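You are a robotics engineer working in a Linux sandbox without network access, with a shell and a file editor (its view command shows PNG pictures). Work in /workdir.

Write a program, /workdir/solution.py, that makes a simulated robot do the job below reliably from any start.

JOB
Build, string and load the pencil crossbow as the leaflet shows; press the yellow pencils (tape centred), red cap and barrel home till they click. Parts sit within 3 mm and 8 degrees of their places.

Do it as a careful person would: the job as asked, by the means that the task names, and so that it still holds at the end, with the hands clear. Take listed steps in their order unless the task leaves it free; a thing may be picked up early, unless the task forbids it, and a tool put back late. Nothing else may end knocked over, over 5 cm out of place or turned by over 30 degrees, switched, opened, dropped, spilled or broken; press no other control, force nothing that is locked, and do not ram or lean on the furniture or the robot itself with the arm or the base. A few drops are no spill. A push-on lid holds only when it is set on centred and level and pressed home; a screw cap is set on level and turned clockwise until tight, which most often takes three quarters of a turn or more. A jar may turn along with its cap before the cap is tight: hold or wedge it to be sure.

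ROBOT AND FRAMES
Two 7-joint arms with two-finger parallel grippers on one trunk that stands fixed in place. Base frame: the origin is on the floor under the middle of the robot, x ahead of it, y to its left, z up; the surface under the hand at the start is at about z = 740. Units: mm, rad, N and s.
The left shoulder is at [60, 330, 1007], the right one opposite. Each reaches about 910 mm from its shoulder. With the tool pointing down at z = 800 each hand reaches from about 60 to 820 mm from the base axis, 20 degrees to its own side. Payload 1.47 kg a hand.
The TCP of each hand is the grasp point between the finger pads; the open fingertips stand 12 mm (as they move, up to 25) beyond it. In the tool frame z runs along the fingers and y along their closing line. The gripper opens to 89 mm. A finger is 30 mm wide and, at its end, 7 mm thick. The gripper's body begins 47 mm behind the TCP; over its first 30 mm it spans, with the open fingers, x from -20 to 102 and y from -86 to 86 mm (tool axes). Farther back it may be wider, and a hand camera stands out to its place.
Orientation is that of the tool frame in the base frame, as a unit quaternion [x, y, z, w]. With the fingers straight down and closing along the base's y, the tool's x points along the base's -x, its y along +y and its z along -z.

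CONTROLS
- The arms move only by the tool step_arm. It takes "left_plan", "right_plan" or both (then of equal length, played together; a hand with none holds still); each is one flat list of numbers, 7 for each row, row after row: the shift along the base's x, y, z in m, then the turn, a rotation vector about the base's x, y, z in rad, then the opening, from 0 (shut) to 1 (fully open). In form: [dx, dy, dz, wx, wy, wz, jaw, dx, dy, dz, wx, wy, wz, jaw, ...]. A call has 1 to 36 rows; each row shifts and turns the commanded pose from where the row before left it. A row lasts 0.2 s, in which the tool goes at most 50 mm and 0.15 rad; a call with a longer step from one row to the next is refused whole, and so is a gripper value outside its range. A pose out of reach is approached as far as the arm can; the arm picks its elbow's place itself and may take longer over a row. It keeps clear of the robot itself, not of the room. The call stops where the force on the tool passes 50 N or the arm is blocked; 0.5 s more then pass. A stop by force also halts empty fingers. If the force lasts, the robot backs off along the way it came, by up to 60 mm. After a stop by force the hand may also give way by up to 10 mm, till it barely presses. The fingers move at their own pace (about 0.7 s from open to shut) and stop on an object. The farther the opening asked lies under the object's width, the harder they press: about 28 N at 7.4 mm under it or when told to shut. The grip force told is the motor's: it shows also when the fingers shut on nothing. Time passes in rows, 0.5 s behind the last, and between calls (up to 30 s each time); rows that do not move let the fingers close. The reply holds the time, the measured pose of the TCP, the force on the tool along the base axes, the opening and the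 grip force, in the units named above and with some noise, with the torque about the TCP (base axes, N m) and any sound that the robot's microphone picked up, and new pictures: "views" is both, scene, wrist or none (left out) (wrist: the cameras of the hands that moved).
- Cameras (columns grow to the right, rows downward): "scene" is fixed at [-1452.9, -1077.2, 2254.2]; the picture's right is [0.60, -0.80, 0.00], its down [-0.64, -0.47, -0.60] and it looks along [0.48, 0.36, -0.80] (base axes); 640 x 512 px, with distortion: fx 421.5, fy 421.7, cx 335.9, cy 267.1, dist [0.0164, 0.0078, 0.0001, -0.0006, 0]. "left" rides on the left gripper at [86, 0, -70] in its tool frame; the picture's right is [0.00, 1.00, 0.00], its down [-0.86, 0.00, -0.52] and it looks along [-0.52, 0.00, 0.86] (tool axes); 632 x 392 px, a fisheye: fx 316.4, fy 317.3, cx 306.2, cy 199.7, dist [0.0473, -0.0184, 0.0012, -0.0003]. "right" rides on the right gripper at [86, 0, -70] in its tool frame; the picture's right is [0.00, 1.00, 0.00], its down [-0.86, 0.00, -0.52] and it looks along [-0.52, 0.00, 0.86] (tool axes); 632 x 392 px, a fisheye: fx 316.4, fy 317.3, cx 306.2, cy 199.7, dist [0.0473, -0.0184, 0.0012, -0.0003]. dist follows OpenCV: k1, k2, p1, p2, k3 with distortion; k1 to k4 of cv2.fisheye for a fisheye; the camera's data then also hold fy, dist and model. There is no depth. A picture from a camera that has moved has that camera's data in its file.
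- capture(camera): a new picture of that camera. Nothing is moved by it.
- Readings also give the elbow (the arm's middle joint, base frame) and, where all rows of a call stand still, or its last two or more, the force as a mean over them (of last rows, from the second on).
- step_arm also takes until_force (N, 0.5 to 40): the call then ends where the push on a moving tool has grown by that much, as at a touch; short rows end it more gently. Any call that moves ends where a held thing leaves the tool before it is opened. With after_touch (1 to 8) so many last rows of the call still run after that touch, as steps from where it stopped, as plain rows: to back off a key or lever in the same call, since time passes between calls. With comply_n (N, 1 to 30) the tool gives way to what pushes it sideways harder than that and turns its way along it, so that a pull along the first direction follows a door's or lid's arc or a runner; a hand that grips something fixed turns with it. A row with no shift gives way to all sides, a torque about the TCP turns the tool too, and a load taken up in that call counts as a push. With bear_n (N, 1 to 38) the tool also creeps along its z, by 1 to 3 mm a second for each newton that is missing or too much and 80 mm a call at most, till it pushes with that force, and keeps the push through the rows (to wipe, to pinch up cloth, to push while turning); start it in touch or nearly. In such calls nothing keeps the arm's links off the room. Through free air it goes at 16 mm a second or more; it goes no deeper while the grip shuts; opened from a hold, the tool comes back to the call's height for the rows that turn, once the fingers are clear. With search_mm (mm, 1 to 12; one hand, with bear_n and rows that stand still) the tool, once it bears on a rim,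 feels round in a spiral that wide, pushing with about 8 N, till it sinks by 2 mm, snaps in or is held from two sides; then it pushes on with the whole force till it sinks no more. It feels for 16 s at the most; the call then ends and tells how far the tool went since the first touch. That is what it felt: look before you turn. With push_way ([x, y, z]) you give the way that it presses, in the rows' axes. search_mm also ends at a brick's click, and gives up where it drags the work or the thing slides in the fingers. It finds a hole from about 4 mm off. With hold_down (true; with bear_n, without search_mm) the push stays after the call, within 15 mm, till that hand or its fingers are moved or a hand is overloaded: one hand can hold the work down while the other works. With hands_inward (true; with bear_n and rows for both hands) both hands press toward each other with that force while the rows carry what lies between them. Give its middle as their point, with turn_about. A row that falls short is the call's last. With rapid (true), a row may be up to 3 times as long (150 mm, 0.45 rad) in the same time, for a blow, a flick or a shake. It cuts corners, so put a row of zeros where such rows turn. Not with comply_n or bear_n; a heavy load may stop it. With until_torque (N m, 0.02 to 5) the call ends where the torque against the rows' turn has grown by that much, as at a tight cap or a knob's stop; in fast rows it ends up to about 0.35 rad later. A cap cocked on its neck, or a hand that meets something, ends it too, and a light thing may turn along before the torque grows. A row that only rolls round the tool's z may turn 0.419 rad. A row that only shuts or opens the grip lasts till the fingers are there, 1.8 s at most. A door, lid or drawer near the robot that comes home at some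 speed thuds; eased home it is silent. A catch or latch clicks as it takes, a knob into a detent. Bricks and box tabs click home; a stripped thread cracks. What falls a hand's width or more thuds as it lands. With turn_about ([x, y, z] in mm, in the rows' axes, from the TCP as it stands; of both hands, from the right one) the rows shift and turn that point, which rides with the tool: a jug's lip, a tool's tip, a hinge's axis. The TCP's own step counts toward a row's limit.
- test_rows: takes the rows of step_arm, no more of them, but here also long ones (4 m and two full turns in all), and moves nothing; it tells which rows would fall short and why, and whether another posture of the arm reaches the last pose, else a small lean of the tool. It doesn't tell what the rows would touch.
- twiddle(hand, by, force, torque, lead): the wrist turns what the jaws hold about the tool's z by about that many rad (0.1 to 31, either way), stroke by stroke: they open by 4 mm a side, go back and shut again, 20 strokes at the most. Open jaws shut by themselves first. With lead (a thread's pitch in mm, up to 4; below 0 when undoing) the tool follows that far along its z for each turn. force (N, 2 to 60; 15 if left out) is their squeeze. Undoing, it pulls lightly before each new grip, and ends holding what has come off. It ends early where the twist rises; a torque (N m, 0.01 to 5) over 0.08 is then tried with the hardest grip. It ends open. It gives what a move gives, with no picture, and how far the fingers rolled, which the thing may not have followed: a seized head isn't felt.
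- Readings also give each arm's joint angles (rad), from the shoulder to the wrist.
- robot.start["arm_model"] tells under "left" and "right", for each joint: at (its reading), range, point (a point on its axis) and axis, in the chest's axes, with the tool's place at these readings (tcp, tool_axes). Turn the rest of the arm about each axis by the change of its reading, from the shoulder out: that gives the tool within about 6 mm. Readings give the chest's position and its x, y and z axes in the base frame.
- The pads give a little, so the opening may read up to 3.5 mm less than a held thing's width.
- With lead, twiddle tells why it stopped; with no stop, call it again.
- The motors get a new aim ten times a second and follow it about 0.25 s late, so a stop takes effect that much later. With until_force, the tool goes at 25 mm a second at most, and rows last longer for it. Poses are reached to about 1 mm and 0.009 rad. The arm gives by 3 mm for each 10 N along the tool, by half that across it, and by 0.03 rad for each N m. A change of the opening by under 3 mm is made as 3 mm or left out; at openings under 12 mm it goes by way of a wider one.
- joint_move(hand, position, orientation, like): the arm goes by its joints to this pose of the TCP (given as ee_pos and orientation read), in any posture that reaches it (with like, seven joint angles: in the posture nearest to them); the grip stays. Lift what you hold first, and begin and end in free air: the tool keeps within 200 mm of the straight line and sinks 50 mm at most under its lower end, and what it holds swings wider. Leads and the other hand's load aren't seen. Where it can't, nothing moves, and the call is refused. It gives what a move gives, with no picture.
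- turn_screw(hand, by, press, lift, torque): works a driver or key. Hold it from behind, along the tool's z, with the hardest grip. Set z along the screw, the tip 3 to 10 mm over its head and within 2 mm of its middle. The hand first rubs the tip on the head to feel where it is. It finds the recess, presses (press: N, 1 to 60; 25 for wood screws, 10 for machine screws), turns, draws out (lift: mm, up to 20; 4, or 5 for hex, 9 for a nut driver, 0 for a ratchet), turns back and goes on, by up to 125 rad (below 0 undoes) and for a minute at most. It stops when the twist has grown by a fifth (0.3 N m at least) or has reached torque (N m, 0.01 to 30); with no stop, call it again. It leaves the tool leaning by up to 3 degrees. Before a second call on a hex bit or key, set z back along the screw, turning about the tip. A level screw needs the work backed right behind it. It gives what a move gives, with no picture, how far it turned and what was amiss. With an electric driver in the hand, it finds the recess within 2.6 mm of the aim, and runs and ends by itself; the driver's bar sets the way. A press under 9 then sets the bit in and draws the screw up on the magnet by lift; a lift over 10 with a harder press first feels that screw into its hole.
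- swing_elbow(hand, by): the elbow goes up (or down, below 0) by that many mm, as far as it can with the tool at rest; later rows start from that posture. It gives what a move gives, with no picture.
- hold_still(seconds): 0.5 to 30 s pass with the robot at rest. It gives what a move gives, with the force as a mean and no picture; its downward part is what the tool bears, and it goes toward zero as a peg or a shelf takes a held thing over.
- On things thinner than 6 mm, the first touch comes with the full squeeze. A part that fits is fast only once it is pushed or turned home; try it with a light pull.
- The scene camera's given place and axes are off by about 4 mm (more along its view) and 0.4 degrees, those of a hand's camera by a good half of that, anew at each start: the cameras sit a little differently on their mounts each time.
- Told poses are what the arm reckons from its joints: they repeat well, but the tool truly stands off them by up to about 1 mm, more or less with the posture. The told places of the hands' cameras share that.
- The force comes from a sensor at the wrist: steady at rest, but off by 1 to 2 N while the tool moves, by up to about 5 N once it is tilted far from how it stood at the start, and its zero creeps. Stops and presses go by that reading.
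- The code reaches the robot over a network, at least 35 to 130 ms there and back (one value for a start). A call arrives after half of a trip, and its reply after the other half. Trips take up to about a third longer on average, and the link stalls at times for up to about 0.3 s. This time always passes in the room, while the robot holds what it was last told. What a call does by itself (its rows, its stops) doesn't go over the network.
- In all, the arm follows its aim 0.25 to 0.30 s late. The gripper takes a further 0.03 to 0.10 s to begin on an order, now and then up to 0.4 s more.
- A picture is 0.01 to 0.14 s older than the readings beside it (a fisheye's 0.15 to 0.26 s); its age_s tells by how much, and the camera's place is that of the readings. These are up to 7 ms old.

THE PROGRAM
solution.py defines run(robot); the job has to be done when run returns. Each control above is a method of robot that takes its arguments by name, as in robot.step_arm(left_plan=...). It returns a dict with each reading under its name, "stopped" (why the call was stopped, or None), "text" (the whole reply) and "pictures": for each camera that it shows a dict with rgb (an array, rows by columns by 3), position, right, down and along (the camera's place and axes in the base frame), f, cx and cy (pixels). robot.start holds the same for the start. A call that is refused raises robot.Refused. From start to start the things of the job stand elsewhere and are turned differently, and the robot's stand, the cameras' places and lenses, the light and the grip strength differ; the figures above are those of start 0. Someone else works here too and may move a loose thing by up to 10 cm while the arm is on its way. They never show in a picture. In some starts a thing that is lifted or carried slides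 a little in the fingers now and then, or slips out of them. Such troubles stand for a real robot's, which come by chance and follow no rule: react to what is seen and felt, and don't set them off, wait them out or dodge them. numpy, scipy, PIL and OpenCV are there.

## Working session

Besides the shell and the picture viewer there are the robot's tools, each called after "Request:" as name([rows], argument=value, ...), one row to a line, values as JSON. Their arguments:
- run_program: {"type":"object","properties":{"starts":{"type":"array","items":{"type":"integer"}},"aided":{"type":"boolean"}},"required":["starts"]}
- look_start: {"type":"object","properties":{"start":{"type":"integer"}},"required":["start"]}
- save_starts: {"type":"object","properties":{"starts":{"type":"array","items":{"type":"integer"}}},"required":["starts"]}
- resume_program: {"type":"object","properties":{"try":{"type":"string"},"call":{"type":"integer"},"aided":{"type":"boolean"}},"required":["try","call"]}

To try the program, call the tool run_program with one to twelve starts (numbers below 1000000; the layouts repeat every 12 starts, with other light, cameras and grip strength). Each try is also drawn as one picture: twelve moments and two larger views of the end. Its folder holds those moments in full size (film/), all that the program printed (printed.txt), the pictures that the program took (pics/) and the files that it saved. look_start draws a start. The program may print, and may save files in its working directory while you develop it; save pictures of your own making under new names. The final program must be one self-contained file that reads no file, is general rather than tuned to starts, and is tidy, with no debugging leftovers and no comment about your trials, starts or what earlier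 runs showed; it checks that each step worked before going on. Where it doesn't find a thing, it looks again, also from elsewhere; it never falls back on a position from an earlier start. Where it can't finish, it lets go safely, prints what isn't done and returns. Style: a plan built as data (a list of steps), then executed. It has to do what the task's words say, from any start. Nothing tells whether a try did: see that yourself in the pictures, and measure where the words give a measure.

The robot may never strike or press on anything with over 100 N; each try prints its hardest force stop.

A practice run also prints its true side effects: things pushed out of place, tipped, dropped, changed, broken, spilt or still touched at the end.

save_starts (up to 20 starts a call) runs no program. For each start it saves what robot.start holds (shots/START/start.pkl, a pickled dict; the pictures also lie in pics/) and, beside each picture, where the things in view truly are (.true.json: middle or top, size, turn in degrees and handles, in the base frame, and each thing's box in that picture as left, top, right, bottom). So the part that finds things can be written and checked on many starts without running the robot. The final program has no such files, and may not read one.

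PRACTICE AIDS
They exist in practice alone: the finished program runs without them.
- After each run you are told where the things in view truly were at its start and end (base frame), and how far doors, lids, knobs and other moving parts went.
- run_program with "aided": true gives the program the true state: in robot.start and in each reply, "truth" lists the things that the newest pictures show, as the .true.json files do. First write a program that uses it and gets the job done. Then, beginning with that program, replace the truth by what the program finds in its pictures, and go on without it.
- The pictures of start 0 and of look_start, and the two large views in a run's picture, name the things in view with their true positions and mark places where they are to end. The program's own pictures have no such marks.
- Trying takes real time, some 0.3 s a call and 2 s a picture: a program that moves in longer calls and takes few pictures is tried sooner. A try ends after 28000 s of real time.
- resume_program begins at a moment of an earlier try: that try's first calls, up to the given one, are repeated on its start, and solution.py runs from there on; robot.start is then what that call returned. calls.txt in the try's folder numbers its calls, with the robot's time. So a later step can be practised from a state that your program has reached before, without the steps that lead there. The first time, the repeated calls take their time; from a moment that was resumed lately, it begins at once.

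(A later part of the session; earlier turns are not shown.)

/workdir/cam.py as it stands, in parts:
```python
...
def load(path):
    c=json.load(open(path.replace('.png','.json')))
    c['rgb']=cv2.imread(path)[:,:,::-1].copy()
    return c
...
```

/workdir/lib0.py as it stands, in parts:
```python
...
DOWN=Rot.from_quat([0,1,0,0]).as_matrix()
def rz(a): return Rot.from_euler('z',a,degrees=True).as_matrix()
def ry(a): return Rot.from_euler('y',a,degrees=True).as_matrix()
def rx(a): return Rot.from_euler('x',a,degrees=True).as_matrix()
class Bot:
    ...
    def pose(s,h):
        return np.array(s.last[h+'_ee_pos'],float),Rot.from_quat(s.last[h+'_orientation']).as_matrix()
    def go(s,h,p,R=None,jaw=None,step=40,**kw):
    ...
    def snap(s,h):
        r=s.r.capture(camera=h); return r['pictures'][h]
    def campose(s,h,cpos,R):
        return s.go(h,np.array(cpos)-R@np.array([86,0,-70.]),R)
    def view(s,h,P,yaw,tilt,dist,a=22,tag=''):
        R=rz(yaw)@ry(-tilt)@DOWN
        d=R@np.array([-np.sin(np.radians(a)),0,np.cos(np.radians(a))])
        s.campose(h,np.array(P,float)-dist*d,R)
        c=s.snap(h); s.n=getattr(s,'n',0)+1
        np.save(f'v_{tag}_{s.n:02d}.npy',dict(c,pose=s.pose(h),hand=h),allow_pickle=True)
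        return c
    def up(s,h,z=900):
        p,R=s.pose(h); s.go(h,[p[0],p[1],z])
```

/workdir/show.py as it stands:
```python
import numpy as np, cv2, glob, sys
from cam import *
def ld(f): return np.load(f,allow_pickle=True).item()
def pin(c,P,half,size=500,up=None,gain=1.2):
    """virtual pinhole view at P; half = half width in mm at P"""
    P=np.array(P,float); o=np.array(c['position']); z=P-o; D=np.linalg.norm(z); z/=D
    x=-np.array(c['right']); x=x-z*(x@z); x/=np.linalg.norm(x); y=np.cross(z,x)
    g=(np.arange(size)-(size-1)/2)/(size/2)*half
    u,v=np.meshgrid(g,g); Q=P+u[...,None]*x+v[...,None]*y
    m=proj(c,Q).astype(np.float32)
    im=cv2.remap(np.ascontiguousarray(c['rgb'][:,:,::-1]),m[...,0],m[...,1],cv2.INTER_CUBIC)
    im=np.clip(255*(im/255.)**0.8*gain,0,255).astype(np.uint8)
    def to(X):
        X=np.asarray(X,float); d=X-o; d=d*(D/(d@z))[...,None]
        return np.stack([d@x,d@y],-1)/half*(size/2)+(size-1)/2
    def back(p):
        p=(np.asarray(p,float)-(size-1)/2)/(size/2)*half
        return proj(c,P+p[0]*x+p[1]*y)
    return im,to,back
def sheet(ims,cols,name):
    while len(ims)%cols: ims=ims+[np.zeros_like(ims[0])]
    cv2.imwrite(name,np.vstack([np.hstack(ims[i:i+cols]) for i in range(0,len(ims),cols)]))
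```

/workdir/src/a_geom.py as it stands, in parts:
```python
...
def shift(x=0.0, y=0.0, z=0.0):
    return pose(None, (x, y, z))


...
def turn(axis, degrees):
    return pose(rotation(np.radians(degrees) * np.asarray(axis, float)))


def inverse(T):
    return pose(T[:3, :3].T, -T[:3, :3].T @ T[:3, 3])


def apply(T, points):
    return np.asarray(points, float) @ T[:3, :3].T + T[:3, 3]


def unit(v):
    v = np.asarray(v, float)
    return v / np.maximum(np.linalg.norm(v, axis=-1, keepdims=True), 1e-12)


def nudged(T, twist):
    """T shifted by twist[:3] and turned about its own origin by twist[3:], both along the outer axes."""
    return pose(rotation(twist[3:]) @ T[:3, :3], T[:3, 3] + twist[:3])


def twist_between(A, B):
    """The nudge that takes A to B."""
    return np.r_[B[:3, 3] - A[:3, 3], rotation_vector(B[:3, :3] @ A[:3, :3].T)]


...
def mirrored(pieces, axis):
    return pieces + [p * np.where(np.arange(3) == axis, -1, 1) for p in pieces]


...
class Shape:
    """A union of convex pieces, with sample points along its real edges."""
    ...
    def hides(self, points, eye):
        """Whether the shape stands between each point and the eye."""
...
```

View /workdir/v/a.png

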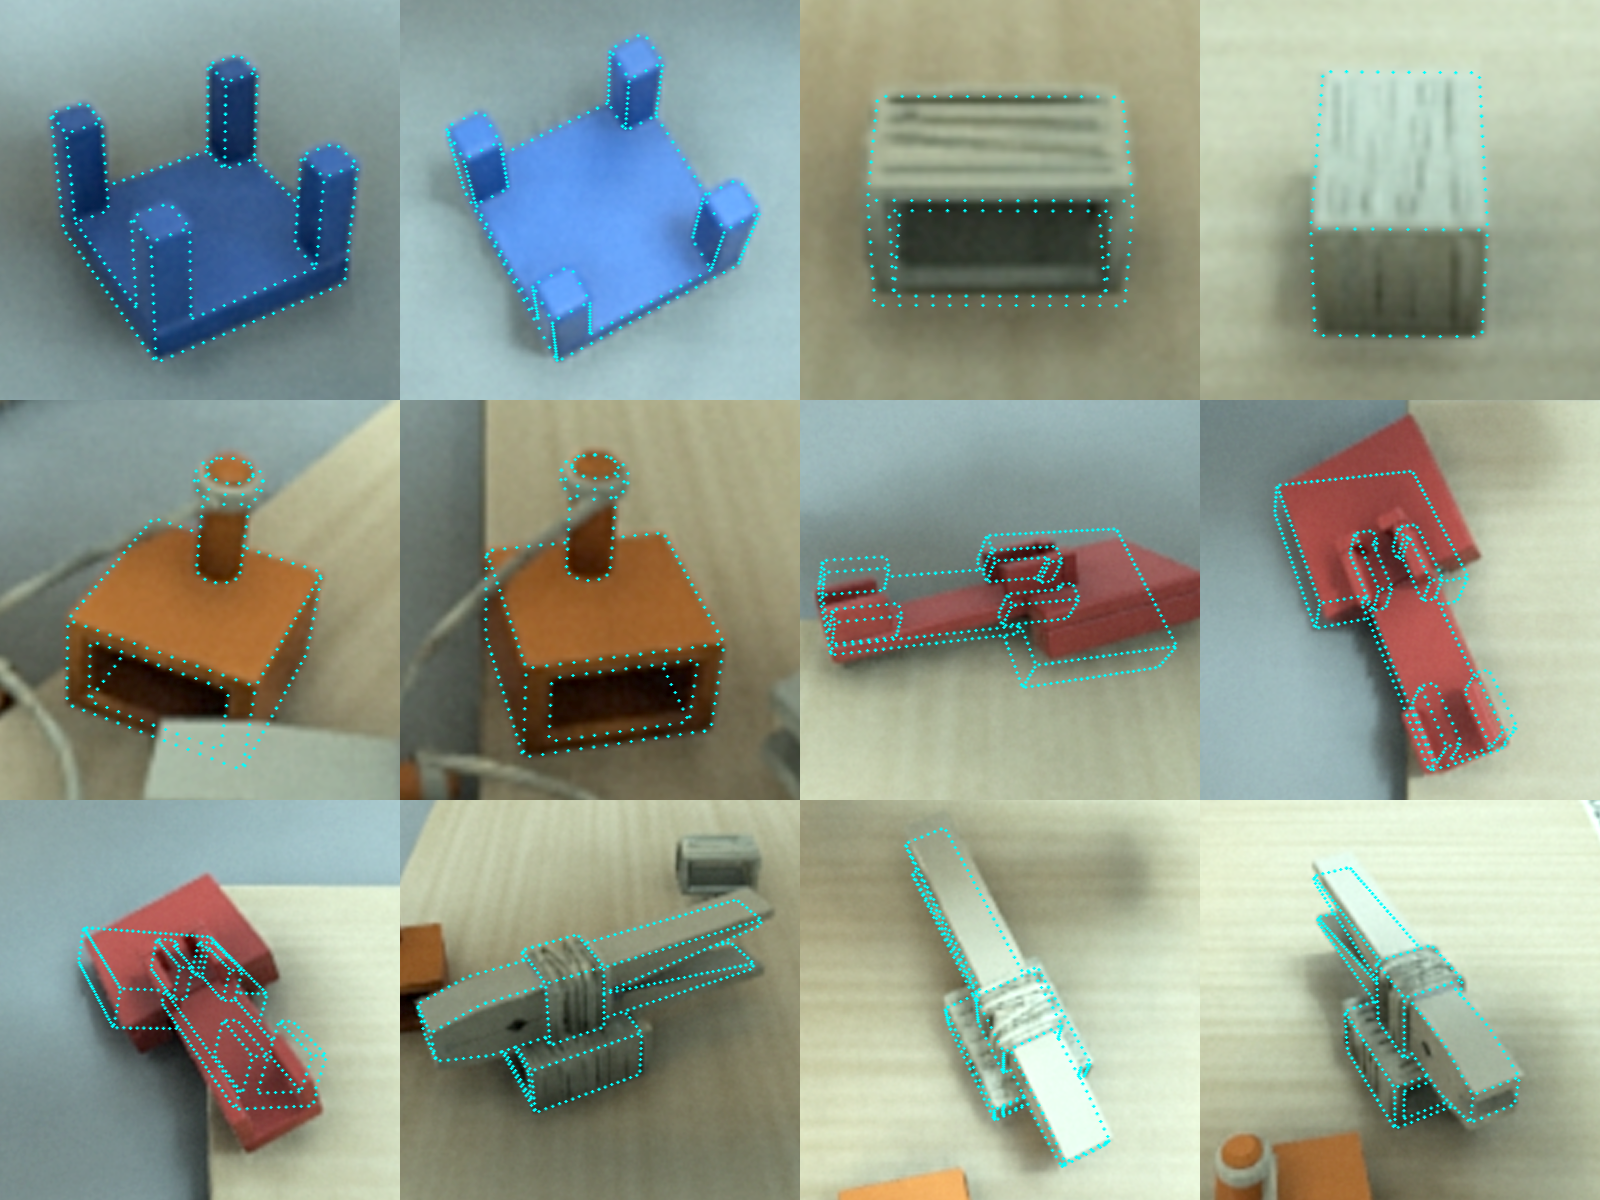

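```bash
cd /workdir; cat > t.py <<'EOF'
import time
def run(robot):
    t0=time.time()
    b=Bot(robot)
    def save(tag):
        c=b.snap('left'); b.n=getattr(b,'n',0)+1
        np.save(f'v_{tag}_{b.n:02d}.npy',dict(c,pose=b.pose('left'),other=b.pose('right'),opening=b.last['right_opening'],hand='left'),allow_pickle=True)
    def jaw(h,j):
        b.jaw[h]=j; b.last=robot.step_arm(**{h+'_plan':[0,0,0,0,0,0,j]*3}); print('jaw',j,b.last[h+'_opening'],b.last[h+'_grip_force'])
    b.go('left',[400,450,1000])
    J=np.array([391,184,0.]); Rj=rz(-94)
    P=J+Rj@np.array([52,0,800.])
    for yaw,tilt,d in [(30,0,125),(30,40,140),(-4,0,200),(-50,0,125),(-50,40,140),(-110,0,150),(-150,0,125)]:
        b.view('right',P,yaw,tilt,d,tag='rjig')
    b.up('right'); b.go('right',[450,-100,900],rz(-60)@DOWN)
    print('time',time.time()-t0,b.last['clock'])
    S=np.array([450,100,950.])
    def present(tag,rolls=(0,-90),grip=False):
        b.up('right',900); b.go('right',[450,-50,950],DOWN)
        for roll in rolls:
            R=rx(80)@rz(roll)@DOWN
            b.go('right',S-R@[0,0,22],R)
            if grip:
                b.view('left',S+[0,-70,0],0,0,260,a=25,tag=tag); continue
            for yaw,tilt,d in ((0,0,105),(-50,40,105)):
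                R=rz(yaw)@ry(-tilt)@DOWN; a=np.radians(8)
                b.campose('left',S-d*R@np.array([-np.sin(a),0,np.cos(a)]),R); save(tag)
            b.go('left',[450,300,1050],DOWN)
        b.go('left',[450,350,1050],DOWN)
        b.go('right',[450,-50,950],DOWN)
    def pick(p,R,w,tag,**kw):
        p=np.array(p,float); tcp=p-R@[0,0,25]
        b.go('right',[tcp[0],tcp[1],880],R,jaw=(w+12)/89); b.go('right',tcp-R@[0,0,30]); b.go('right',tcp,step=10); jaw('right',0)
        np.save(f'v_own{tag}.npy',dict(b.snap('right'),pose=b.pose('right'),opening=b.last['right_opening'],hand='right'),allow_pickle=True)
        present(tag,**kw)
        b.go('right',[tcp[0],tcp[1],880],R); b.go('right',tcp+[0,0,.7],step=15); jaw('right',(w+12)/89); b.up('right',880)
        print('time',time.time()-t0,b.last['clock'])
    jaw('left',0)
    jaw('right',0.25); present('grip',grip=True)
    pick([405,-88,755],DOWN,22,'band')
    pick([334,-55,757]+rz(116)@[8,0,0],rz(-64)@DOWN,22,'peg')
    pick([350,-267,746],rz(-61)@DOWN,28,'saddle',rolls=(0,))
    pick([558,-178,751],rz(-69)@DOWN,36,'cap')
EOF
cat lib0.py t.py > solution.py
```

```text
(no output)
```

Request:
run_program(starts=[0])

```text
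start 0: the program ran to its end; ended at 196 s after 123 calls; force stops 0; side effects: none; picture: runs/007_start0/film.png
truly, at the start (base frame, mm): crossbow jig middle [391.0, 184.0, 774.0], turned -94.0 degrees; stock pencil middle [384.0, 457.0, 765.0], turned 2.0 degrees; stock pencil middle [385.0, 417.0, 765.0], turned 2.0 degrees; cross saddle middle [350.0, -267.0, 750.0], turned -61.0 degrees; wound band middle [530.0, 202.0, 746.0], turned -32.0 degrees; wound band middle [405.0, -88.0, 755.0], turned -90.0 degrees; banded clothes peg middle [334.0, -55.0, 763.0], turned 116.0 degrees; string tip middle [333.0, 24.0, 751.0], turned 16.0 degrees; string tip middle [350.0, -7.0, 763.0], turned 101.0 degrees; eraser-tipped dart middle [320.0, 375.0, 766.0], turned -178.0 degrees; taped pencil middle [382.0, 537.0, 765.0], turned -88.0 degrees; taped pencil middle [383.0, 497.0, 765.0], turned -88.0 degrees; cross cap middle [551.0, -160.0, 754.0], turned 111.0 degrees; short barrel middle [446.0, 378.0, 765.0], turned 2.0 degrees; clip board middle [400.0, -103.0, 750.0], turned -90.0 degrees; bowstring middle [327.0, 5.0, 753.0]
truly, at the end (base frame, mm): crossbow jig middle [391.0, 184.0, 774.0], turned -94.0 degrees; cross saddle middle [350.0, -268.0, 750.0], turned -61.0 degrees; wound band middle [530.0, 202.0, 746.0], turned -32.0 degrees; wound band middle [406.0, -88.0, 755.0], turned -90.0 degrees; banded clothes peg middle [334.0, -55.0, 763.0], turned 116.0 degrees; string tip middle [333.0, 24.0, 751.0], turned 16.0 degrees; string tip middle [350.0, -7.0, 763.0], turned 101.0 degrees; taped pencil middle [383.0, 497.0, 765.0], turned -88.0 degrees; cross cap middle [556.0, -158.0, 754.0], turned 111.0 degrees; clip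 board middle [400.0, -103.0, 750.0], turned -90.0 degrees; bowstring middle [327.0, 5.0, 753.0]; pencil board middle [374.0, 457.0, 753.0], turned -88.0 degrees; crossbow leaflet middle [751.0, 151.0, 873.0], turned -99.0 degrees; red t-shirt middle [690.0, -561.0, 742.0], its own corners (two of the hem, then the upper outer ends) [[508.0, -821.0, 742.0], [873.0, -820.0, 743.0], [965.0, -434.0, 743.0], [416.0, -434.0, 743.0]], the middle of its top edge [690.0, -337.0, 742.0], 100% lying open
1.8
go left [ 450  300 1050] err [ 0.3 -0.5  0. ] [0.   0.   0.23] None [0.2, 0.1, 0.0] t 144.9
go left [ 450  350 1050] err [ 0.4 -0.3 -0.2] [ 0.    0.11 -0.23] None [0.1, 0.1, -0.1] t 146.0
go right [450 -50 950] err [ 1.5 -0.2  0.5] [-0.11 -0.23 -0.23] None [-0.2, 0.1, -0.5] t 148.7
go right [ 350. -267.  880.] err [-1.2  0.5 -0.4] [-0.1   0.06  0.33] None [-0.7, 0.3, -0.4] t 150.9
go right [ 350.  -267.   771.7] err [-0.5  0.2  0.3] [0.06 0.1  0.26] None [-0.7, 0.3, -0.5] t 153.1
jaw 0.449438202247191 40.3 0.2
go right [ 350.4 -267.6  880. ] err [-1.   0.7  0.2] [ 0.14 -0.21 -0.1 ] None [-0.7, -0.2, -0.2] t 155.7
time 203.36095714569092 155.7
go right [ 558. -178.  880.] err [ 1.  -0.6  0.1] [-0.22  0.29  0.35] None [-0.6, 0.4, -0.4] t 157.7
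go right [ 558. -178.  806.] err [-0.4  0.6 -0.5] [0. 0. 0.] None [-0.2, 0.0, -0.3] t 158.8
go right [ 558. -178.  776.] err [-0.5 -0.5  0.2] [0. 0. 0.] None [-0.4, 0.1, -0.4] t 160.1
jaw 0 27.7 27.3
go right [ 557.8 -178.3  900. ] err [-0.3  0.3 -0.4] [0.   0.   0.09] None [-0.6, 0.4, -0.4] t 163.3
go right [450 -50 950] err [ 1.3 -1.4  0.5] [ 0.    0.11 -0.34] None [-0.2, -0.4, -0.6] t 165.7
go right [450.   78.3 953.8] err [ 0.   0.8 -0.7] [ 0.34 -0.25 -0.06] None [0.1, 0.1, 0.5] t 168.4
go left [521.4 100.  984. ] err [ 0.2 -0.2  0.5] [ 0.   -0.11  0.34] None [0.2, 0.0, 0.0] t 170.4
go left [ 471.1   74.8 1021.9] err [-0.5 -0.1 -0.1] [-0.15 -0.12 -0.29] None [0.4, 0.2, 0.0] t 172.8
go left [ 450  300 1050] err [ 0.   0.  -0.3] [-0.11  0.    0.11] None [0.2, 0.0, 0.0] t 175.1
go right [450.   78.3 953.8] err [-0.6  0.3  0.5] [ 0.03  0.   -0.  ] None [-0.1, 0.2, 0.2] t 178.1
go left [521.4 100.  984. ] err [-0.4 -0.3 -0.3] [0.   0.23 0.11] None [0.2, 0.0, 0.2] t 180.0
go left [ 471.1   74.8 1021.9] err [-0.1 -0.5  0.9] [ 0.1  -0.36 -0.17] None [0.0, -0.1, 0.3] t 182.3
go left [ 450  300 1050] err [ 0.3  0.8 -0.1] [-0.46 -0.11  0.46] None [-0.3, 0.3, -0.3] t 184.6
go left [ 450  350 1050] err [ 0.1 -0.2 -0.9] [-0.11  0.34 -0.23] None [0.3, 0.1, -0.2] t 185.7
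go right [450 -50 950] err [ 0.2 -1.  -0.2] [ 0.11  0.34 -0.11] None [-0.5, -0.1, -0.3] t 189.3
go right [ 558. -178.  880.] err [ 0.3  0.3 -0.2] [-0.35 -0.31 -0.22] None [-0.5, 0.6, -0.2] t 191.7
go right [ 558.  -178.   776.7] err [0.6 0.4 1.4] [-0.07 -0.09  0.16] None [-0.6, -0.9, 2.6] t 193.7
jaw 0.5393258426966292 47.5 0.0
go right [ 558.1 -177.4  880. ] err [-0.1 -0.7  0.9] [-0.13 -0.19 -0.  ] None [-0.6, 0.0, -0.4] t 196.3
time 260.40074372291565 196.3
```

```bash
cd /workdir; grep -E "^jaw|^time" runs/007_start0/printed.txt | tr '\n' ';'; grep -n -E "err \[[^]]*([3-9]\.|[0-9][0-9]\.)" runs/007_start0/printed.txt; python3 -c "
from show import *
ims=[]
S=np.array([450,100,950.])
for tag,half in (('band',22),('peg',42),('cap',48)):
    for f in sorted(glob.glob(f'runs/007_start0/v_{tag}*')):
        im=pin(ld(f),S,half,390)[0]; cv2.putText(im,f[-6:-4],(5,20),0,0.7,(0,0,255),2); ims.append(im)
for f in sorted(glob.glob(f'runs/007_start0/v_saddle*')): ims.append(pin(ld(f),S,30,390)[0])
for f in sorted(glob.glob(f'runs/007_start0/v_grip*')): ims.append(pin(ld(f),S+[0,-110,0],150,390)[0])
sheet(ims,4,'v/a.png')"
```

```text
time 28.446197271347046 20.3;jaw 0 0.0 19.9;jaw 0.25 21.7 0.0;jaw 0 20.9 27.6;jaw 0.38202247191011235 33.8 0.1;time 108.14572262763977 80.0;jaw 0 21.7 27.6;jaw 0.38202247191011235 33.8 0.1;time 166.92292714118958 124.4;jaw 0 28.5 27.9;jaw 0.449438202247191 40.3 0.2;time 203.36095714569092 155.7;jaw 0 27.7 27.3;jaw 0.5393258426966292 47.5 0.0;time 260.40074372291565 196.3;
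```

View /workdir/v/a.png

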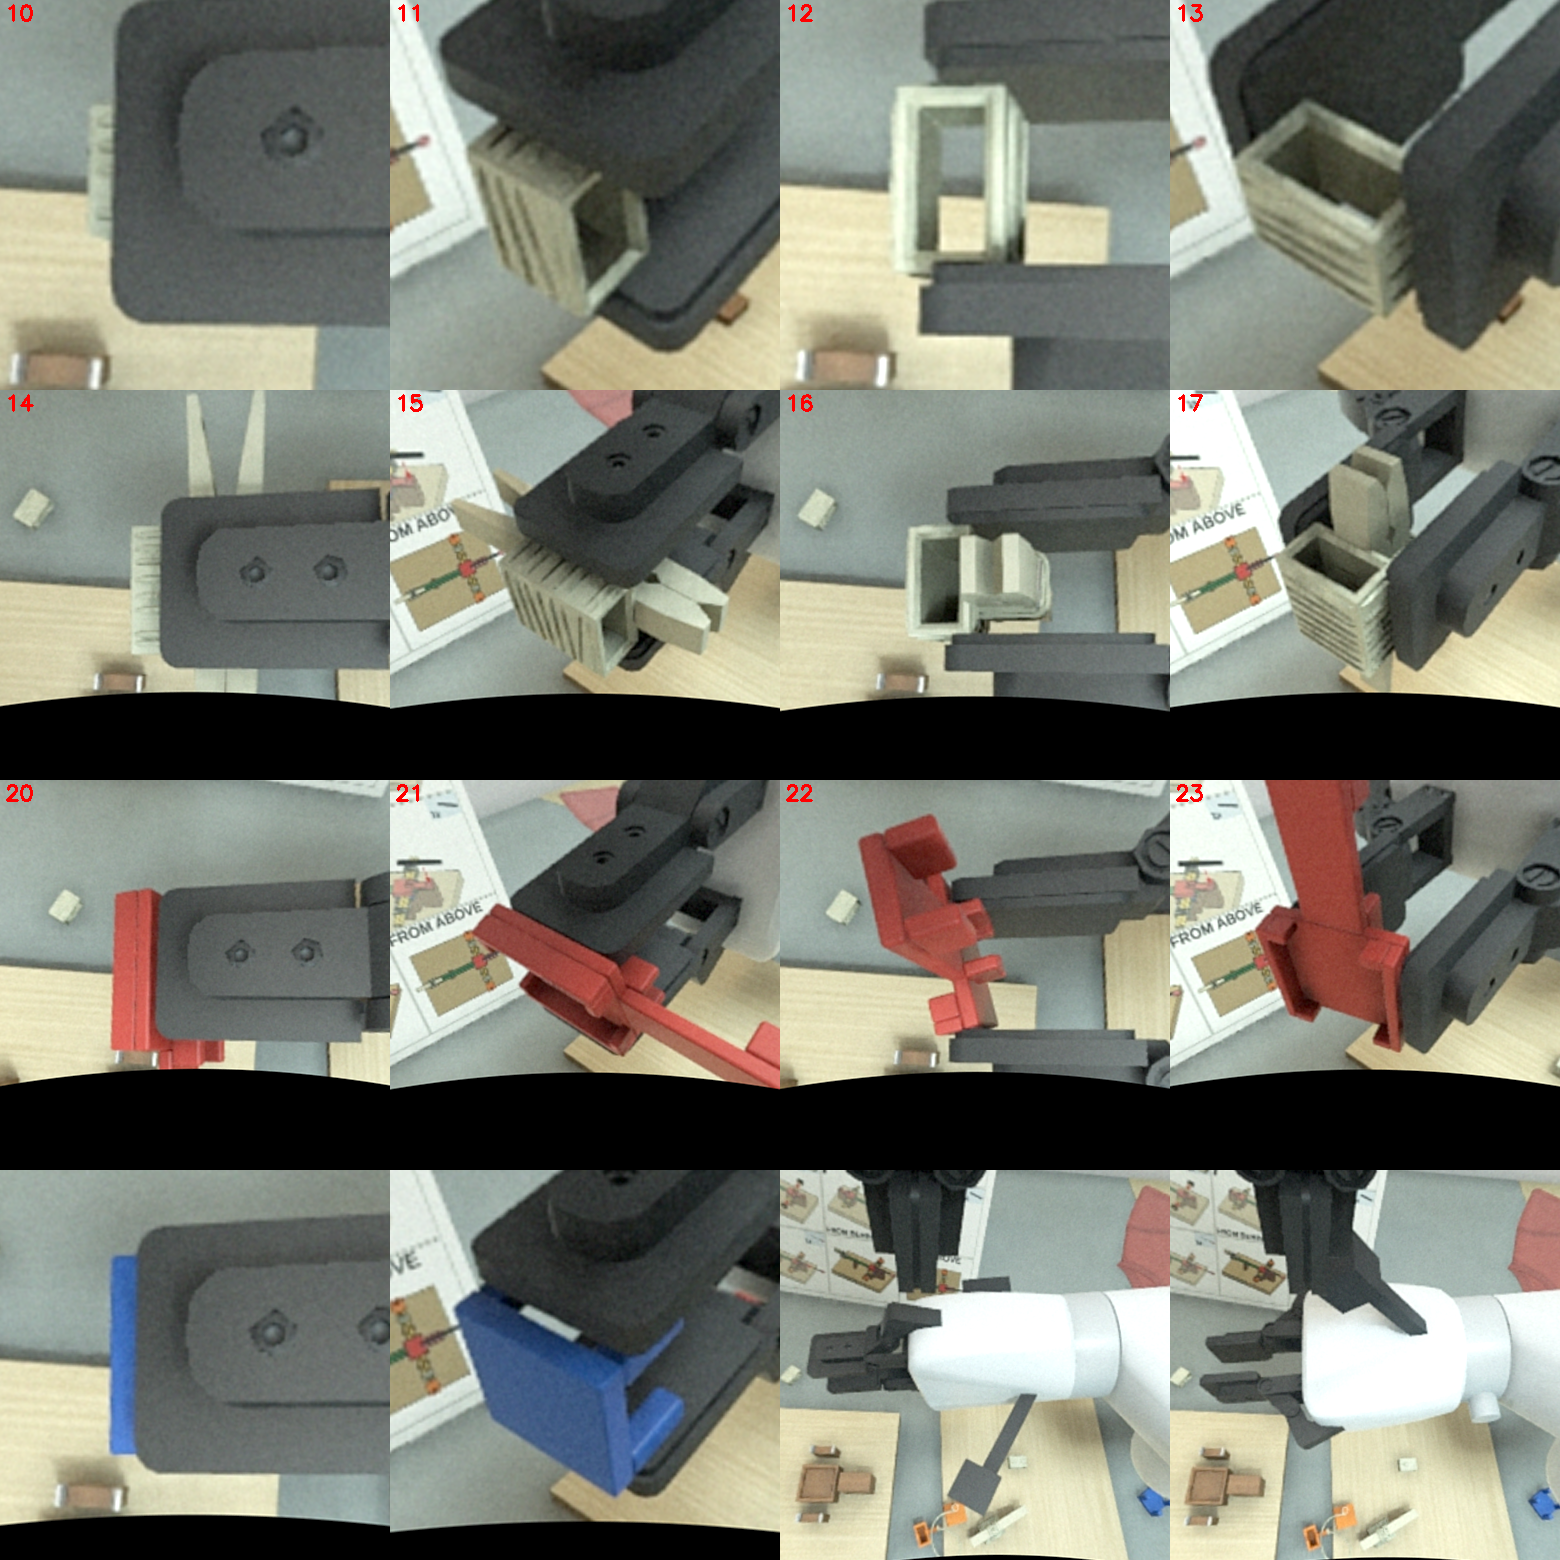

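```bash
cd /workdir; cat > src/c_fit.py <<'EOF'
# ---------------------------------------------------------------- cameras

class Mount:
    """Where a hand's camera sits, with the errors found by calibration."""

    # shift and turn on the hand, focal length, principal point, offset of the arm's reckoning
    SPREAD = np.array([1.5] * 3 + [0.005] * 3 + [0.004, 2.5, 2.5] + [0.6] * 3)

    def __init__(self, tool, picture):
        self.told = inverse(tool) @ camera_pose(picture)
        self.error = np.zeros(12)

    def place(self):
        return nudged(self.told, self.error[:6])

    def true_tool(self, reading):
        return shift(*self.error[9:]) @ reading

    def reading_for(self, tool):
        return shift(*-self.error[9:]) @ tool


def camera_pose(picture):
    axes = np.array([picture["right"], picture["down"], picture["along"]], float).T
    return pose(Rotation.from_matrix(axes).as_matrix(), picture["position"])


class View:
    """One picture of a hand camera."""

    SPREAD = np.array([0.35] * 3 + [0.0015] * 3)

    def __init__(self, hand, mount, picture, tcp, opening):
        self.hand, self.mount, self.opening = hand, mount, opening
        self.rgb = np.ascontiguousarray(picture["rgb"])
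        self.smooth = cv2.GaussianBlur(self.rgb.astype(np.float32), (0, 0), 0.7)
        self.size = np.array(self.rgb.shape[1::-1])
        self.focal = np.array([picture["f"], picture["fy"]])
        self.middle = np.array([picture["cx"], picture["cy"]])
        self.dist = np.array(picture["dist"], float)
        self.reading = pose(camera_pose(picture)[:3, :3] @ mount.told[:3, :3].T, tcp)
        self.error = np.zeros(6)
        self.maps = {}

    def tool(self):
        return nudged(self.mount.true_tool(self.reading), self.error)

    def camera(self):
        return self.tool() @ self.mount.place()

    def eye(self):
        return self.camera()[:3, 3]

    def bend(self, theta):
        t, k = theta * theta, self.dist
        return 1 + t * (k[0] + t * (k[1] + t * (k[2] + t * k[3])))

    def project(self, points):
        q = apply(inverse(self.camera()), points)
        r = np.maximum(np.hypot(q[..., 0], q[..., 1]), 1e-9)
        theta = np.arctan2(r, q[..., 2])
        lens = self.mount.error[6:9]
        scale = theta * self.bend(np.minimum(theta, 1.4)) / r * (1 + lens[0])
        return self.middle + lens[1:] + self.focal * q[..., :2] * scale[..., None]

    def rays(self, pixels):
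        lens = self.mount.error[6:9]
        xy = (np.asarray(pixels, float) - self.middle - lens[1:]) / self.focal / (1 + lens[0])
        d = np.maximum(np.linalg.norm(xy, axis=-1), 1e-9)
        theta = d
        for _ in range(5):
            theta = d / self.bend(theta)
        q = np.concatenate([xy * (np.sin(theta) / d)[..., None], np.cos(theta)[..., None]], -1)
        return q @ self.camera()[:3, :3].T

    def at_height(self, pixels, z):
        d, eye = self.rays(pixels), self.eye()
        return eye + d * ((z - eye[2]) / np.minimum(d[..., 2], -1e-3))[..., None]

    def inside(self, pixels, margin=4):
        near_middle = np.linalg.norm((pixels - self.middle) / self.focal, axis=-1) < 1.08
        return ((pixels > margin) & (pixels < self.size - 1 - margin)).all(-1) & near_middle


def sample(image, pixels):
    m = np.asarray(pixels, np.float32)
    flat = m.reshape(-1, 2)
    count = len(flat)
    flat = np.resize(flat, (-(-max(count, 1) // 256), 256, 2)) if count else np.zeros((1, 256, 2), np.float32)
    out = cv2.remap(image, flat, None, cv2.INTER_LINEAR, borderMode=cv2.BORDER_REPLICATE)
    return out.reshape((-1,) + image.shape[2:])[:count].reshape(m.shape[:-1] + image.shape[2:])


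# ---------------------------------------------------------------- fitting models to edges

LOOSE = np.array([30.0] * 3 + [0.5] * 3)


class Body:
    """A shape at a pose: in the base frame, or in a tool's frame where a hand is named.

    spread says how far a fit may move it, in its own axes; None leaves it where it is.
    """

    def __init__(self, shape, T, spread=None, hand=None, colour=None):
        self.shape, self.T, self.hand, self.colour = shape, T, hand, colour
        self.spread = None if spread is None else np.array(spread, float)
        self.score = 0.0

    def seen_at(self, view):
        if self.hand is None:
            return self.T
        return view.tool() @ self.T if self.hand == view.hand else None


def visible_edges(view, body, others):
    """Indices of the body's edge samples that the view shows, and which of them lie on its outline."""
    T, s, eye = body.seen_at(view), body.shape, view.eye()
    local = apply(inverse(T), eye)
    to_eye = unit(local - s.points)
    f1, f2 = (to_eye * s.n1).sum(1), (to_eye * s.n2).sum(1)
    outline = (f1 * f2 < 0) & ~s.hollow
    index = np.flatnonzero((outline | s.sharp & (np.maximum(f1, f2) > 0)) & view.inside(view.project(apply(T, s.points))))
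    index = index[~s.hides(s.points[index], local)]
    for other in others:
        O = None if other is body else other.seen_at(view)
        if O is not None and len(index):
            back = inverse(O)
            index = index[~other.shape.hides(apply(back @ T, s.points[index]), apply(back, eye))]
    return index, outline[index]


def find_edges(view, pixels, normals, reach, likeness=None, outward=None):
    """Looks across each expected edge. Gives the offset of the edge found, and how much it counts."""
    steps = np.arange(-reach - 1, reach + 1.01, 0.5)
    line = pixels[:, None] + normals[:, None] * steps[:, None]
    side = np.c_[-normals[:, 1], normals[:, 0]][:, None]
    profile = sum(sample(view.smooth, line + k * side) for k in (-1.5, 0, 1.5)) / 3
    slope = np.linalg.norm(profile[:, 2:] - profile[:, :-2], axis=2)
    contrast = slope / (profile[:, 1:-1].mean(2) + 40)
    peak = (slope[:, 1:-1] >= slope[:, 2:]) & (slope[:, 1:-1] >= slope[:, :-2])
    worth = peak * np.sqrt(contrast[:, 1:-1]) * np.exp(-0.5 * (steps[2:-2] / (0.7 * reach)) ** 2)
    if likeness is not None:
        out = (normals * outward[:, None] * 2.0)[:, None]
        within, beyond = sample(likeness, line[:, 2:-2] - out), sample(likeness, line[:, 2:-2] + out)
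        agrees = np.where(outward[:, None] != 0, 0.15 + 0.5 * within + np.clip(within - beyond, 0, 1), 0.3 + within)
        worth = worth * agrees
    row, j = np.arange(len(pixels)), worth.argmax(1) + 1
    a, b, c = slope[row, j - 1], slope[row, j], slope[row, j + 1]
    offset = steps[j + 1] + 0.5 * np.clip(0.5 * (a - c) / np.minimum(a - 2 * b + c, -1e-6), -1, 1)
    return offset, np.clip((contrast[row, j] - 0.015) / 0.05, 0, 1) * (worth.max(1) > 0)


def measure(view, body, others, reach):
    """The edges found for one body in one view: samples, points in the picture, normals, weights."""
    index, outline = visible_edges(view, body, others)
    if not len(index):
        return None
    T, s = body.seen_at(view), body.shape
    pixels = view.project(apply(T, s.points[index]))
    along = view.project(apply(T, s.points[index] + 0.1 * s.along[index])) - pixels
    length = np.linalg.norm(along, axis=1)
    normals = unit(np.c_[-along[:, 1], along[:, 0]])
    likeness = outward = None
    if body.colour:
        likeness = colour_map(view, body.colour)
        out = view.project(apply(T, s.points[index] + 0.1 * (s.n1 + s.n2)[index])) - pixels
        outward = np.sign((out * normals).sum(1)) * outline
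    offset, weight = find_edges(view, pixels, normals, reach, likeness, outward)
    share = np.clip(length / (0.1 * view.focal[0]) * np.linalg.norm(apply(T, s.points[index]) - view.eye(), axis=1), 0, 1)
    return index, pixels + normals * offset[:, None], normals, weight, share


def fit(bodies, views, reaches=(6, 4, 2.5, 1.5), screens=(), calibrate=False, settle=True):
    """Moves the bodies, and the views a little, until the models lie on the pictures' edges.

    screens are bodies that only hide things. Each body's score is the share of its edges that were found.
    """
    slots, spreads = {}, []
    mounts = list({id(v.mount): v.mount for v in views}.values()) if calibrate else []
    movers = [b for b in bodies if b.spread is not None]
    for thing in movers + (list(views) if settle else []) + mounts:
        slots[id(thing)] = len(spreads)
        spreads += list(thing.spread if isinstance(thing, Body) else thing.SPREAD)
    prior = 1 / np.array(spreads) ** 2
    starts = {id(b): b.T for b in movers}
    everything = list(bodies) + list(screens)
    for reach in reaches:
        found = []
        for view in views:
            others = everything + [Body(fingers(view.opening), np.eye(4), hand=view.hand)] * (
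                not any(b.hand == view.hand and b.colour == "black" for b in bodies))
            found += [(view, b, measure(view, b, others, reach)) for b in bodies if b.seen_at(view) is not None]
        found = [f for f in found if f[2] is not None]
        for tolerance in (max(0.6, reach / 2), max(0.5, reach / 4)):
            state = np.zeros(len(prior))
            for b in movers:
                state[slots[id(b)]:][:6] = twist_between(np.eye(4), inverse(starts[id(b)]) @ b.T)
            for thing in (list(views) if settle else []) + mounts:
                state[slots[id(thing)]:][:len(thing.error)] = thing.error
            H, g = np.diag(prior), prior * state
            tally = {id(b): np.array([0.0, 1e-6]) for b in bodies}
            for view, body, (index, pixels, normals, weight, share) in found:
                residual, columns, J = linearise(view, body, index, pixels, normals, slots)
                w = weight * share / (1 + (residual / tolerance) ** 2) ** 2
                H[np.ix_(columns, columns)] += J.T @ (J * w[:, None])
                g[columns] += J.T @ (residual * w)
                tally[id(body)] += (weight * share * np.exp(-0.5 * (residual / 0.7) ** 2)).sum(), share.sum()
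            step = -np.linalg.solve(H, g)
            for b in movers:
                b.T = b.T @ nudged(np.eye(4), step[slots[id(b)]:][:6])
            for thing in (list(views) if settle else []) + mounts:
                thing.error = thing.error + step[slots[id(thing)]:][:len(thing.error)]
    for b in bodies:
        b.score, b.support = tally[id(b)][0] / tally[id(b)][1], tally[id(b)][1]
    return bodies[0]


def linearise(view, body, index, pixels, normals, slots):
    """Residuals in pixels, and their derivatives by the unknowns that have a slot."""
    T, tool = body.seen_at(view), view.tool()
    X = apply(T, body.shape.points[index])
    probe = view.project(X + 0.01 * np.vstack([np.zeros(3), np.eye(3)])[:, None])
    residual = ((probe[0] - pixels) * normals).sum(1)
    g = ((probe[1:] - probe[0]) * normals).sum(2).T / 0.01
    free = float(body.hand is None)
    columns, blocks = [], [np.zeros((len(X), 0))]

    def add(thing, *parts):
        if id(thing) in slots:
            blocks.extend(parts)
            columns.extend(slots[id(thing)] + np.arange(sum(p.shape[1] for p in parts)))

    add(body, g @ T[:3, :3], np.cross(X - T[:3, 3], g) @ T[:3, :3])
    add(view, -g * free, -np.cross(X - tool[:3, 3], g) * free)
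    add(view.mount, -g @ tool[:3, :3], -np.cross(X - view.eye(), g) @ tool[:3, :3],
        ((probe[0] - view.middle) * normals).sum(1, keepdims=True), normals, -g * free)
    return residual, np.array(columns, int), np.hstack(blocks)


EOF
cat > dev.py <<'EOF'
import sys,glob,os,pickle,json,inspect,time
import numpy as np
np.set_printoptions(suppress=True,precision=2,linewidth=170)
for _f in sorted(glob.glob('/workdir/src/*.py')):
    exec(compile(open(_f).read(),_f,'exec'),globals())
from scipy.optimize import least_squares
def ld(f): return np.load(f,allow_pickle=True).item()
def defaults(f): return {k:v.default for k,v in inspect.signature(f).parameters.items()}
def crop(view,P,half,size=400,bodies=(),gain=1.15,label=None,fing=True):
    P=np.array(P,float); C=view.camera(); o=C[:3,3]; z=P-o; D=np.linalg.norm(z); z/=D
    x=-C[:3,0]; x=unit(x-z*(x@z)); y=np.cross(z,x)
    g=(np.arange(size)-(size-1)/2)/(size/2)*half
    u,v=np.meshgrid(g,g); m=view.project(P+u[...,None]*x+v[...,None]*y).astype(np.float32)
    im=cv2.remap(np.ascontiguousarray(view.rgb[:,:,::-1]),m[...,0],m[...,1],cv2.INTER_CUBIC)
    im=np.clip(255*(im/255.)**0.8*gain,0,255).astype(np.uint8)
    others=list(bodies)+([Body(fingers(view.opening),np.eye(4),hand=view.hand)] if fing else [])
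    for k,b in enumerate(bodies):
        if b.seen_at(view) is None: continue
        idx,_=visible_edges(view,b,others); d=apply(b.seen_at(view),b.shape.points[idx])-o; d=d*(D/(d@z))[:,None]
        for p in np.stack([d@x,d@y],-1)/half*(size/2)+(size-1)/2:
            if abs(p).max()<5000: cv2.circle(im,(int(p[0]*4),int(p[1]*4)),4,[(255,255,0),(255,0,255),(0,255,255),(0,255,0)][k%4],-1,cv2.LINE_AA,2)
    if label is not None: cv2.putText(im,str(label),(5,18),0,0.55,(0,0,255),2)
    return im
def sheet(ims,cols,name='/workdir/v/a.png'):
    ims=list(ims)
    while len(ims)%cols: ims=ims+[np.zeros_like(ims[0])]
    cv2.imwrite(name,np.vstack([np.hstack(ims[i:i+cols]) for i in range(0,len(ims),cols)]))
def fitdims(fn,par,free,groups,reaches=(3,2,1.5),spacing=1,screens=(),wprior=0.3):
    """groups: list of (body, views); the body's shape is replaced"""
    par=dict(par)
    for reach in reaches:
        sh=Shape(fn(**par),spacing); obs=[]
        for b,vs in groups:
            b.shape=sh
            for v in vs:
                m=measure(v,b,[b]+list(screens)+list(getattr(b,'screens',[])),reach)
                if m: obs.append((groups.index((b,vs)),v,sh.source[m[0]],m[1],m[2],m[3]*m[4]))
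        G=len(groups); N=len(obs)
        def res(x):
            p=dict(par); p.update(zip(free,x[6*G+3*N:])); V=np.vstack(fn(**p)); out=[]
            for i,(gi,v,s,u,n,q) in enumerate(obs):
                b=groups[gi][0]; T=b.seen_at(v)@nudged(np.eye(4),x[6*gi:6*gi+6]*[1,1,1,.03,.03,.03]*(b.spread is not None))
                a,c=V[s[:,0].astype(int)],V[s[:,1].astype(int)]
                out.append(((v.project(apply(T,a+(c-a)*s[:,2:])+x[6*G+3*i:6*G+3*i+3]*(b.hand is None))-u)*n).sum(1)*np.sqrt(q))
            return np.r_[np.concatenate(out),x[:6*G]*.05,x[6*G:6*G+3*N]*2,wprior*(x[6*G+3*N:]-x0[6*G+3*N:])]
        x0=np.r_[np.zeros(6*G+3*N),[par[k] for k in free]]
        r=least_squares(res,x0,loss='cauchy',f_scale=max(.4,reach/5),max_nfev=10); x=r.x
        for gi,(b,vs) in enumerate(groups): b.T=b.T@nudged(np.eye(4),x[6*gi:6*gi+6]*[1,1,1,.03,.03,.03]*(b.spread is not None))
        par.update(zip(free,x[6*G+3*N:]))
    print(fn.__name__,'med',np.median(np.abs(r.fun)).round(3),{k:round(float(v),2) for k,v in par.items()})
    for b,vs in groups: b.shape=Shape(fn(**par),spacing)
    return par
EOF
cat > m1.py <<'EOF'
from dev import *
import dev
def fingershape(gap=89,end=12.2,w=16,t=7,pad=1.5,ln=45,r=3,pw=15,pe=1):
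    g=gap/2
    plate=np.array([[s*x,y,z] for x,z in [(w,end-ln),(w,end-r),(w-r,end)] for s in(-1,1) for y in (g+pad,g+t)])
    p=np.array([[s*x,y,z] for x,z in [(pw,end-ln+pe),(pw,end-pe-r),(pw-r,end-pe)] for s in(-1,1) for y in (g,g+pad)])
    return mirrored([plate,p],1)
FS={}
dev.fingers=lambda o: FS.setdefault(round(o),None) or FS.__setitem__(round(o),Shape(fingershape(o,np.interp(o,[0,13,22,31,45,67,89],[24.6,25.3,25.1,25,23.4,19.5,12.2])))) or FS[round(o)]
dev.colour_map=lambda v,c:None
def jig(base=24,pw=18.5,pin_=14.4,pc=15.4,pz=50.4,pd=3.9,cx=11.85,cy0=30.3,cy1=38.1,cz=50.8,ki=8.5,kz=55,kt=57.8,ktx=10.5,bx0=24.8,bx1=56.1,by=8.9,bz=65.6,rx0=-91.4,rx1=-81.7,ry=12.4,rz=57.9,ri=8.8,rt=63.4,fx0=-165,fx1=75,fy=87.5):
    P=[box(fx0,fx1,-fy,fy,0,base),box(-pw,pw,-pw,pw,base,pz-pd),box(bx0,bx1,-by,by,base,bz),box(rx0,rx1,-ry,ry,base,rz)]
    wall=np.array([[x,y,z] for x,z in [(pin_,pz-pd),(pw,pz-pd),(pw,pz),(pc,pz),(pin_,pz-(pc-pin_))] for y in (-pw,pw)])
    P+=mirrored([wall],0)+mirrored([wall[:,[1,0,2]],box(-cx,cx,cy0,cy1,base,cz),box(rx0,rx1,ri,ry,rz,rt)],1)
    clip=np.array([[x,y,z] for x,z in [(ki,cz),(cx,cz),(cx,kt),(ktx,kt),(ki,kz)] for y in (cy0,cy1)])
    return P+mirrored(mirrored([clip],0),1)
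st=pickle.load(open('shots/0/start.pkl','rb'))
def toolof(d,h): return pose(Rotation.from_quat(d[h+'_orientation']).as_matrix(),d[h+'_ee_pos'])
M={h:Mount(toolof(st,h),st['pictures'][h]) for h in HANDS}
for h in HANDS: M[h].told=shift(85.7,0,-70)@turn(EY,-31.14)@turn(EZ,90)
def V(f,op=88.9):
    c=ld(f); v=View(c['hand'],M[c['hand']],c,c['pose'][0],op); v.raw=c; return v
def Vs(g,op=88.9): return [V(f,op) for f in sorted(glob.glob(g))]
if __name__=='__main__':
    vs=Vs('runs/005_start0/v_jig*')+Vs('runs/005_start0/v_rest*')+Vs('runs/007_start0/v_rjig*')
    par=defaults(jig)
    b=Body(Shape(jig()),shift(391,184,740)@turn(EZ,-94)@shift(45),[30,30,.3,.001,.001,.5])
    t=time.time(); fit([b],vs,(10,8,6,4,3,2,2),calibrate=True); print(time.time()-t,b.score)
    for it in range(2):
        par=fitdims(jig,par,[k for k in par if k not in('fx0','fx1','fy')],[(b,vs)],reaches=(2,),spacing=1.5)
        fit([b],vs,(2,2,1.5),calibrate=True)
    print(b.T,b.score)
    for h in HANDS: print(h,M[h].error*([1]*3+[100]*4+[1]*5),np.std([v.error for v in vs if v.hand==h],0)*([1]*3+[100]*3))
    pickle.dump({h:M[h].error for h in HANDS},open('cal0.pkl','wb'))
    sv=[View(h,M[h],st['pictures'][h],st[h+'_ee_pos'],88.9) for h in HANDS]
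    gs=[(Body(None,np.eye(4),[1]*6,hand=v.hand),[v]+[w for w in vs if w.hand==v.hand][:6]) for v in sv]
    p=fitdims(fingershape,defaults(fingershape),['t','pad','r','pe','w','pw'],gs,reaches=(5,3,2,1.5))
    for g in gs: print(twist_between(np.eye(4),g[0].T)*([1]*3+[100]*3))
    sheet([crop(g[1][k],apply(g[1][k].tool(),[0,s*48,0]),30,400,[g[0]],fing=False,gain=2) for g in gs for k,s in ((1,1),(1,-1),(3,1))],3)
else:
    for h,e in pickle.load(open('cal0.pkl','rb')).items(): M[h].error=e
EOF
time python3 m1.py
```

```text
1.299102544784546 0.7640382819971321
jig med 0.186 {'base': 24.43, 'pw': 18.52, 'pin_': 14.49, 'pc': 15.64, 'pz': 50.86, 'pd': 4.53, 'cx': 11.93, 'cy0': 30.3, 'cy1': 38.1, 'cz': 51.26, 'ki': 8.64, 'kz': 55.4, 'kt': 58.14, 'ktx': 10.35, 'bx0': 24.8, 'bx1': 56.12, 'by': 8.9, 'bz': 66.01, 'rx0': -91.39, 'rx1': -81.58, 'ry': 12.4, 'rz': 58.33, 'ri': 8.81, 'rt': 63.96, 'fx0': -165.0, 'fx1': 75.0, 'fy': 87.5}
jig med 0.181 {'base': 24.83, 'pw': 18.52, 'pin_': 14.51, 'pc': 15.66, 'pz': 51.26, 'pd': 4.57, 'cx': 11.93, 'cy0': 30.3, 'cy1': 38.1, 'cz': 51.67, 'ki': 8.65, 'kz': 55.71, 'kt': 58.55, 'ktx': 10.35, 'bx0': 24.81, 'bx1': 56.13, 'by': 8.9, 'bz': 66.41, 'rx0': -91.37, 'rx1': -81.57, 'ry': 12.41, 'rz': 58.75, 'ri': 8.82, 'rt': 64.41, 'fx0': -165.0, 'fx1': 75.0, 'fy': 87.5}
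[[ -0.07   1.    -0.   388.1 ]
 [ -1.    -0.07  -0.   139.36]
 [ -0.     0.     1.   740.38]
 [  0.     0.     0.     1.  ]] 0.7821656098455143
left [ 0.58 -2.09 -1.68  0.01  0.37 -0.22 -0.35 -0.9  -2.7   0.07  0.37 -0.73] [0.35 0.33 0.25 0.1  0.08 0.13]
right [ 2.51  0.92 -1.41  0.13  0.18 -0.06 -0.25 -0.32 -2.18 -0.07 -0.37 -0.39] [0.45 0.47 0.65 0.12 0.07 0.08]
fingershape med 0.111 {'gap': 89.0, 'end': 12.2, 'w': 16.01, 't': 6.75, 'pad': 1.94, 'ln': 45.0, 'r': 2.33, 'pw': 14.61, 'pe': 1.09}
[ 0.58 -0.12 -0.64  0.12  0.02  0.01]
[ 0.64  0.35 -0.86  0.08  0.12  0.21]
real	0m24.490s
user	0m33.212s
sys	0m1.156s
```

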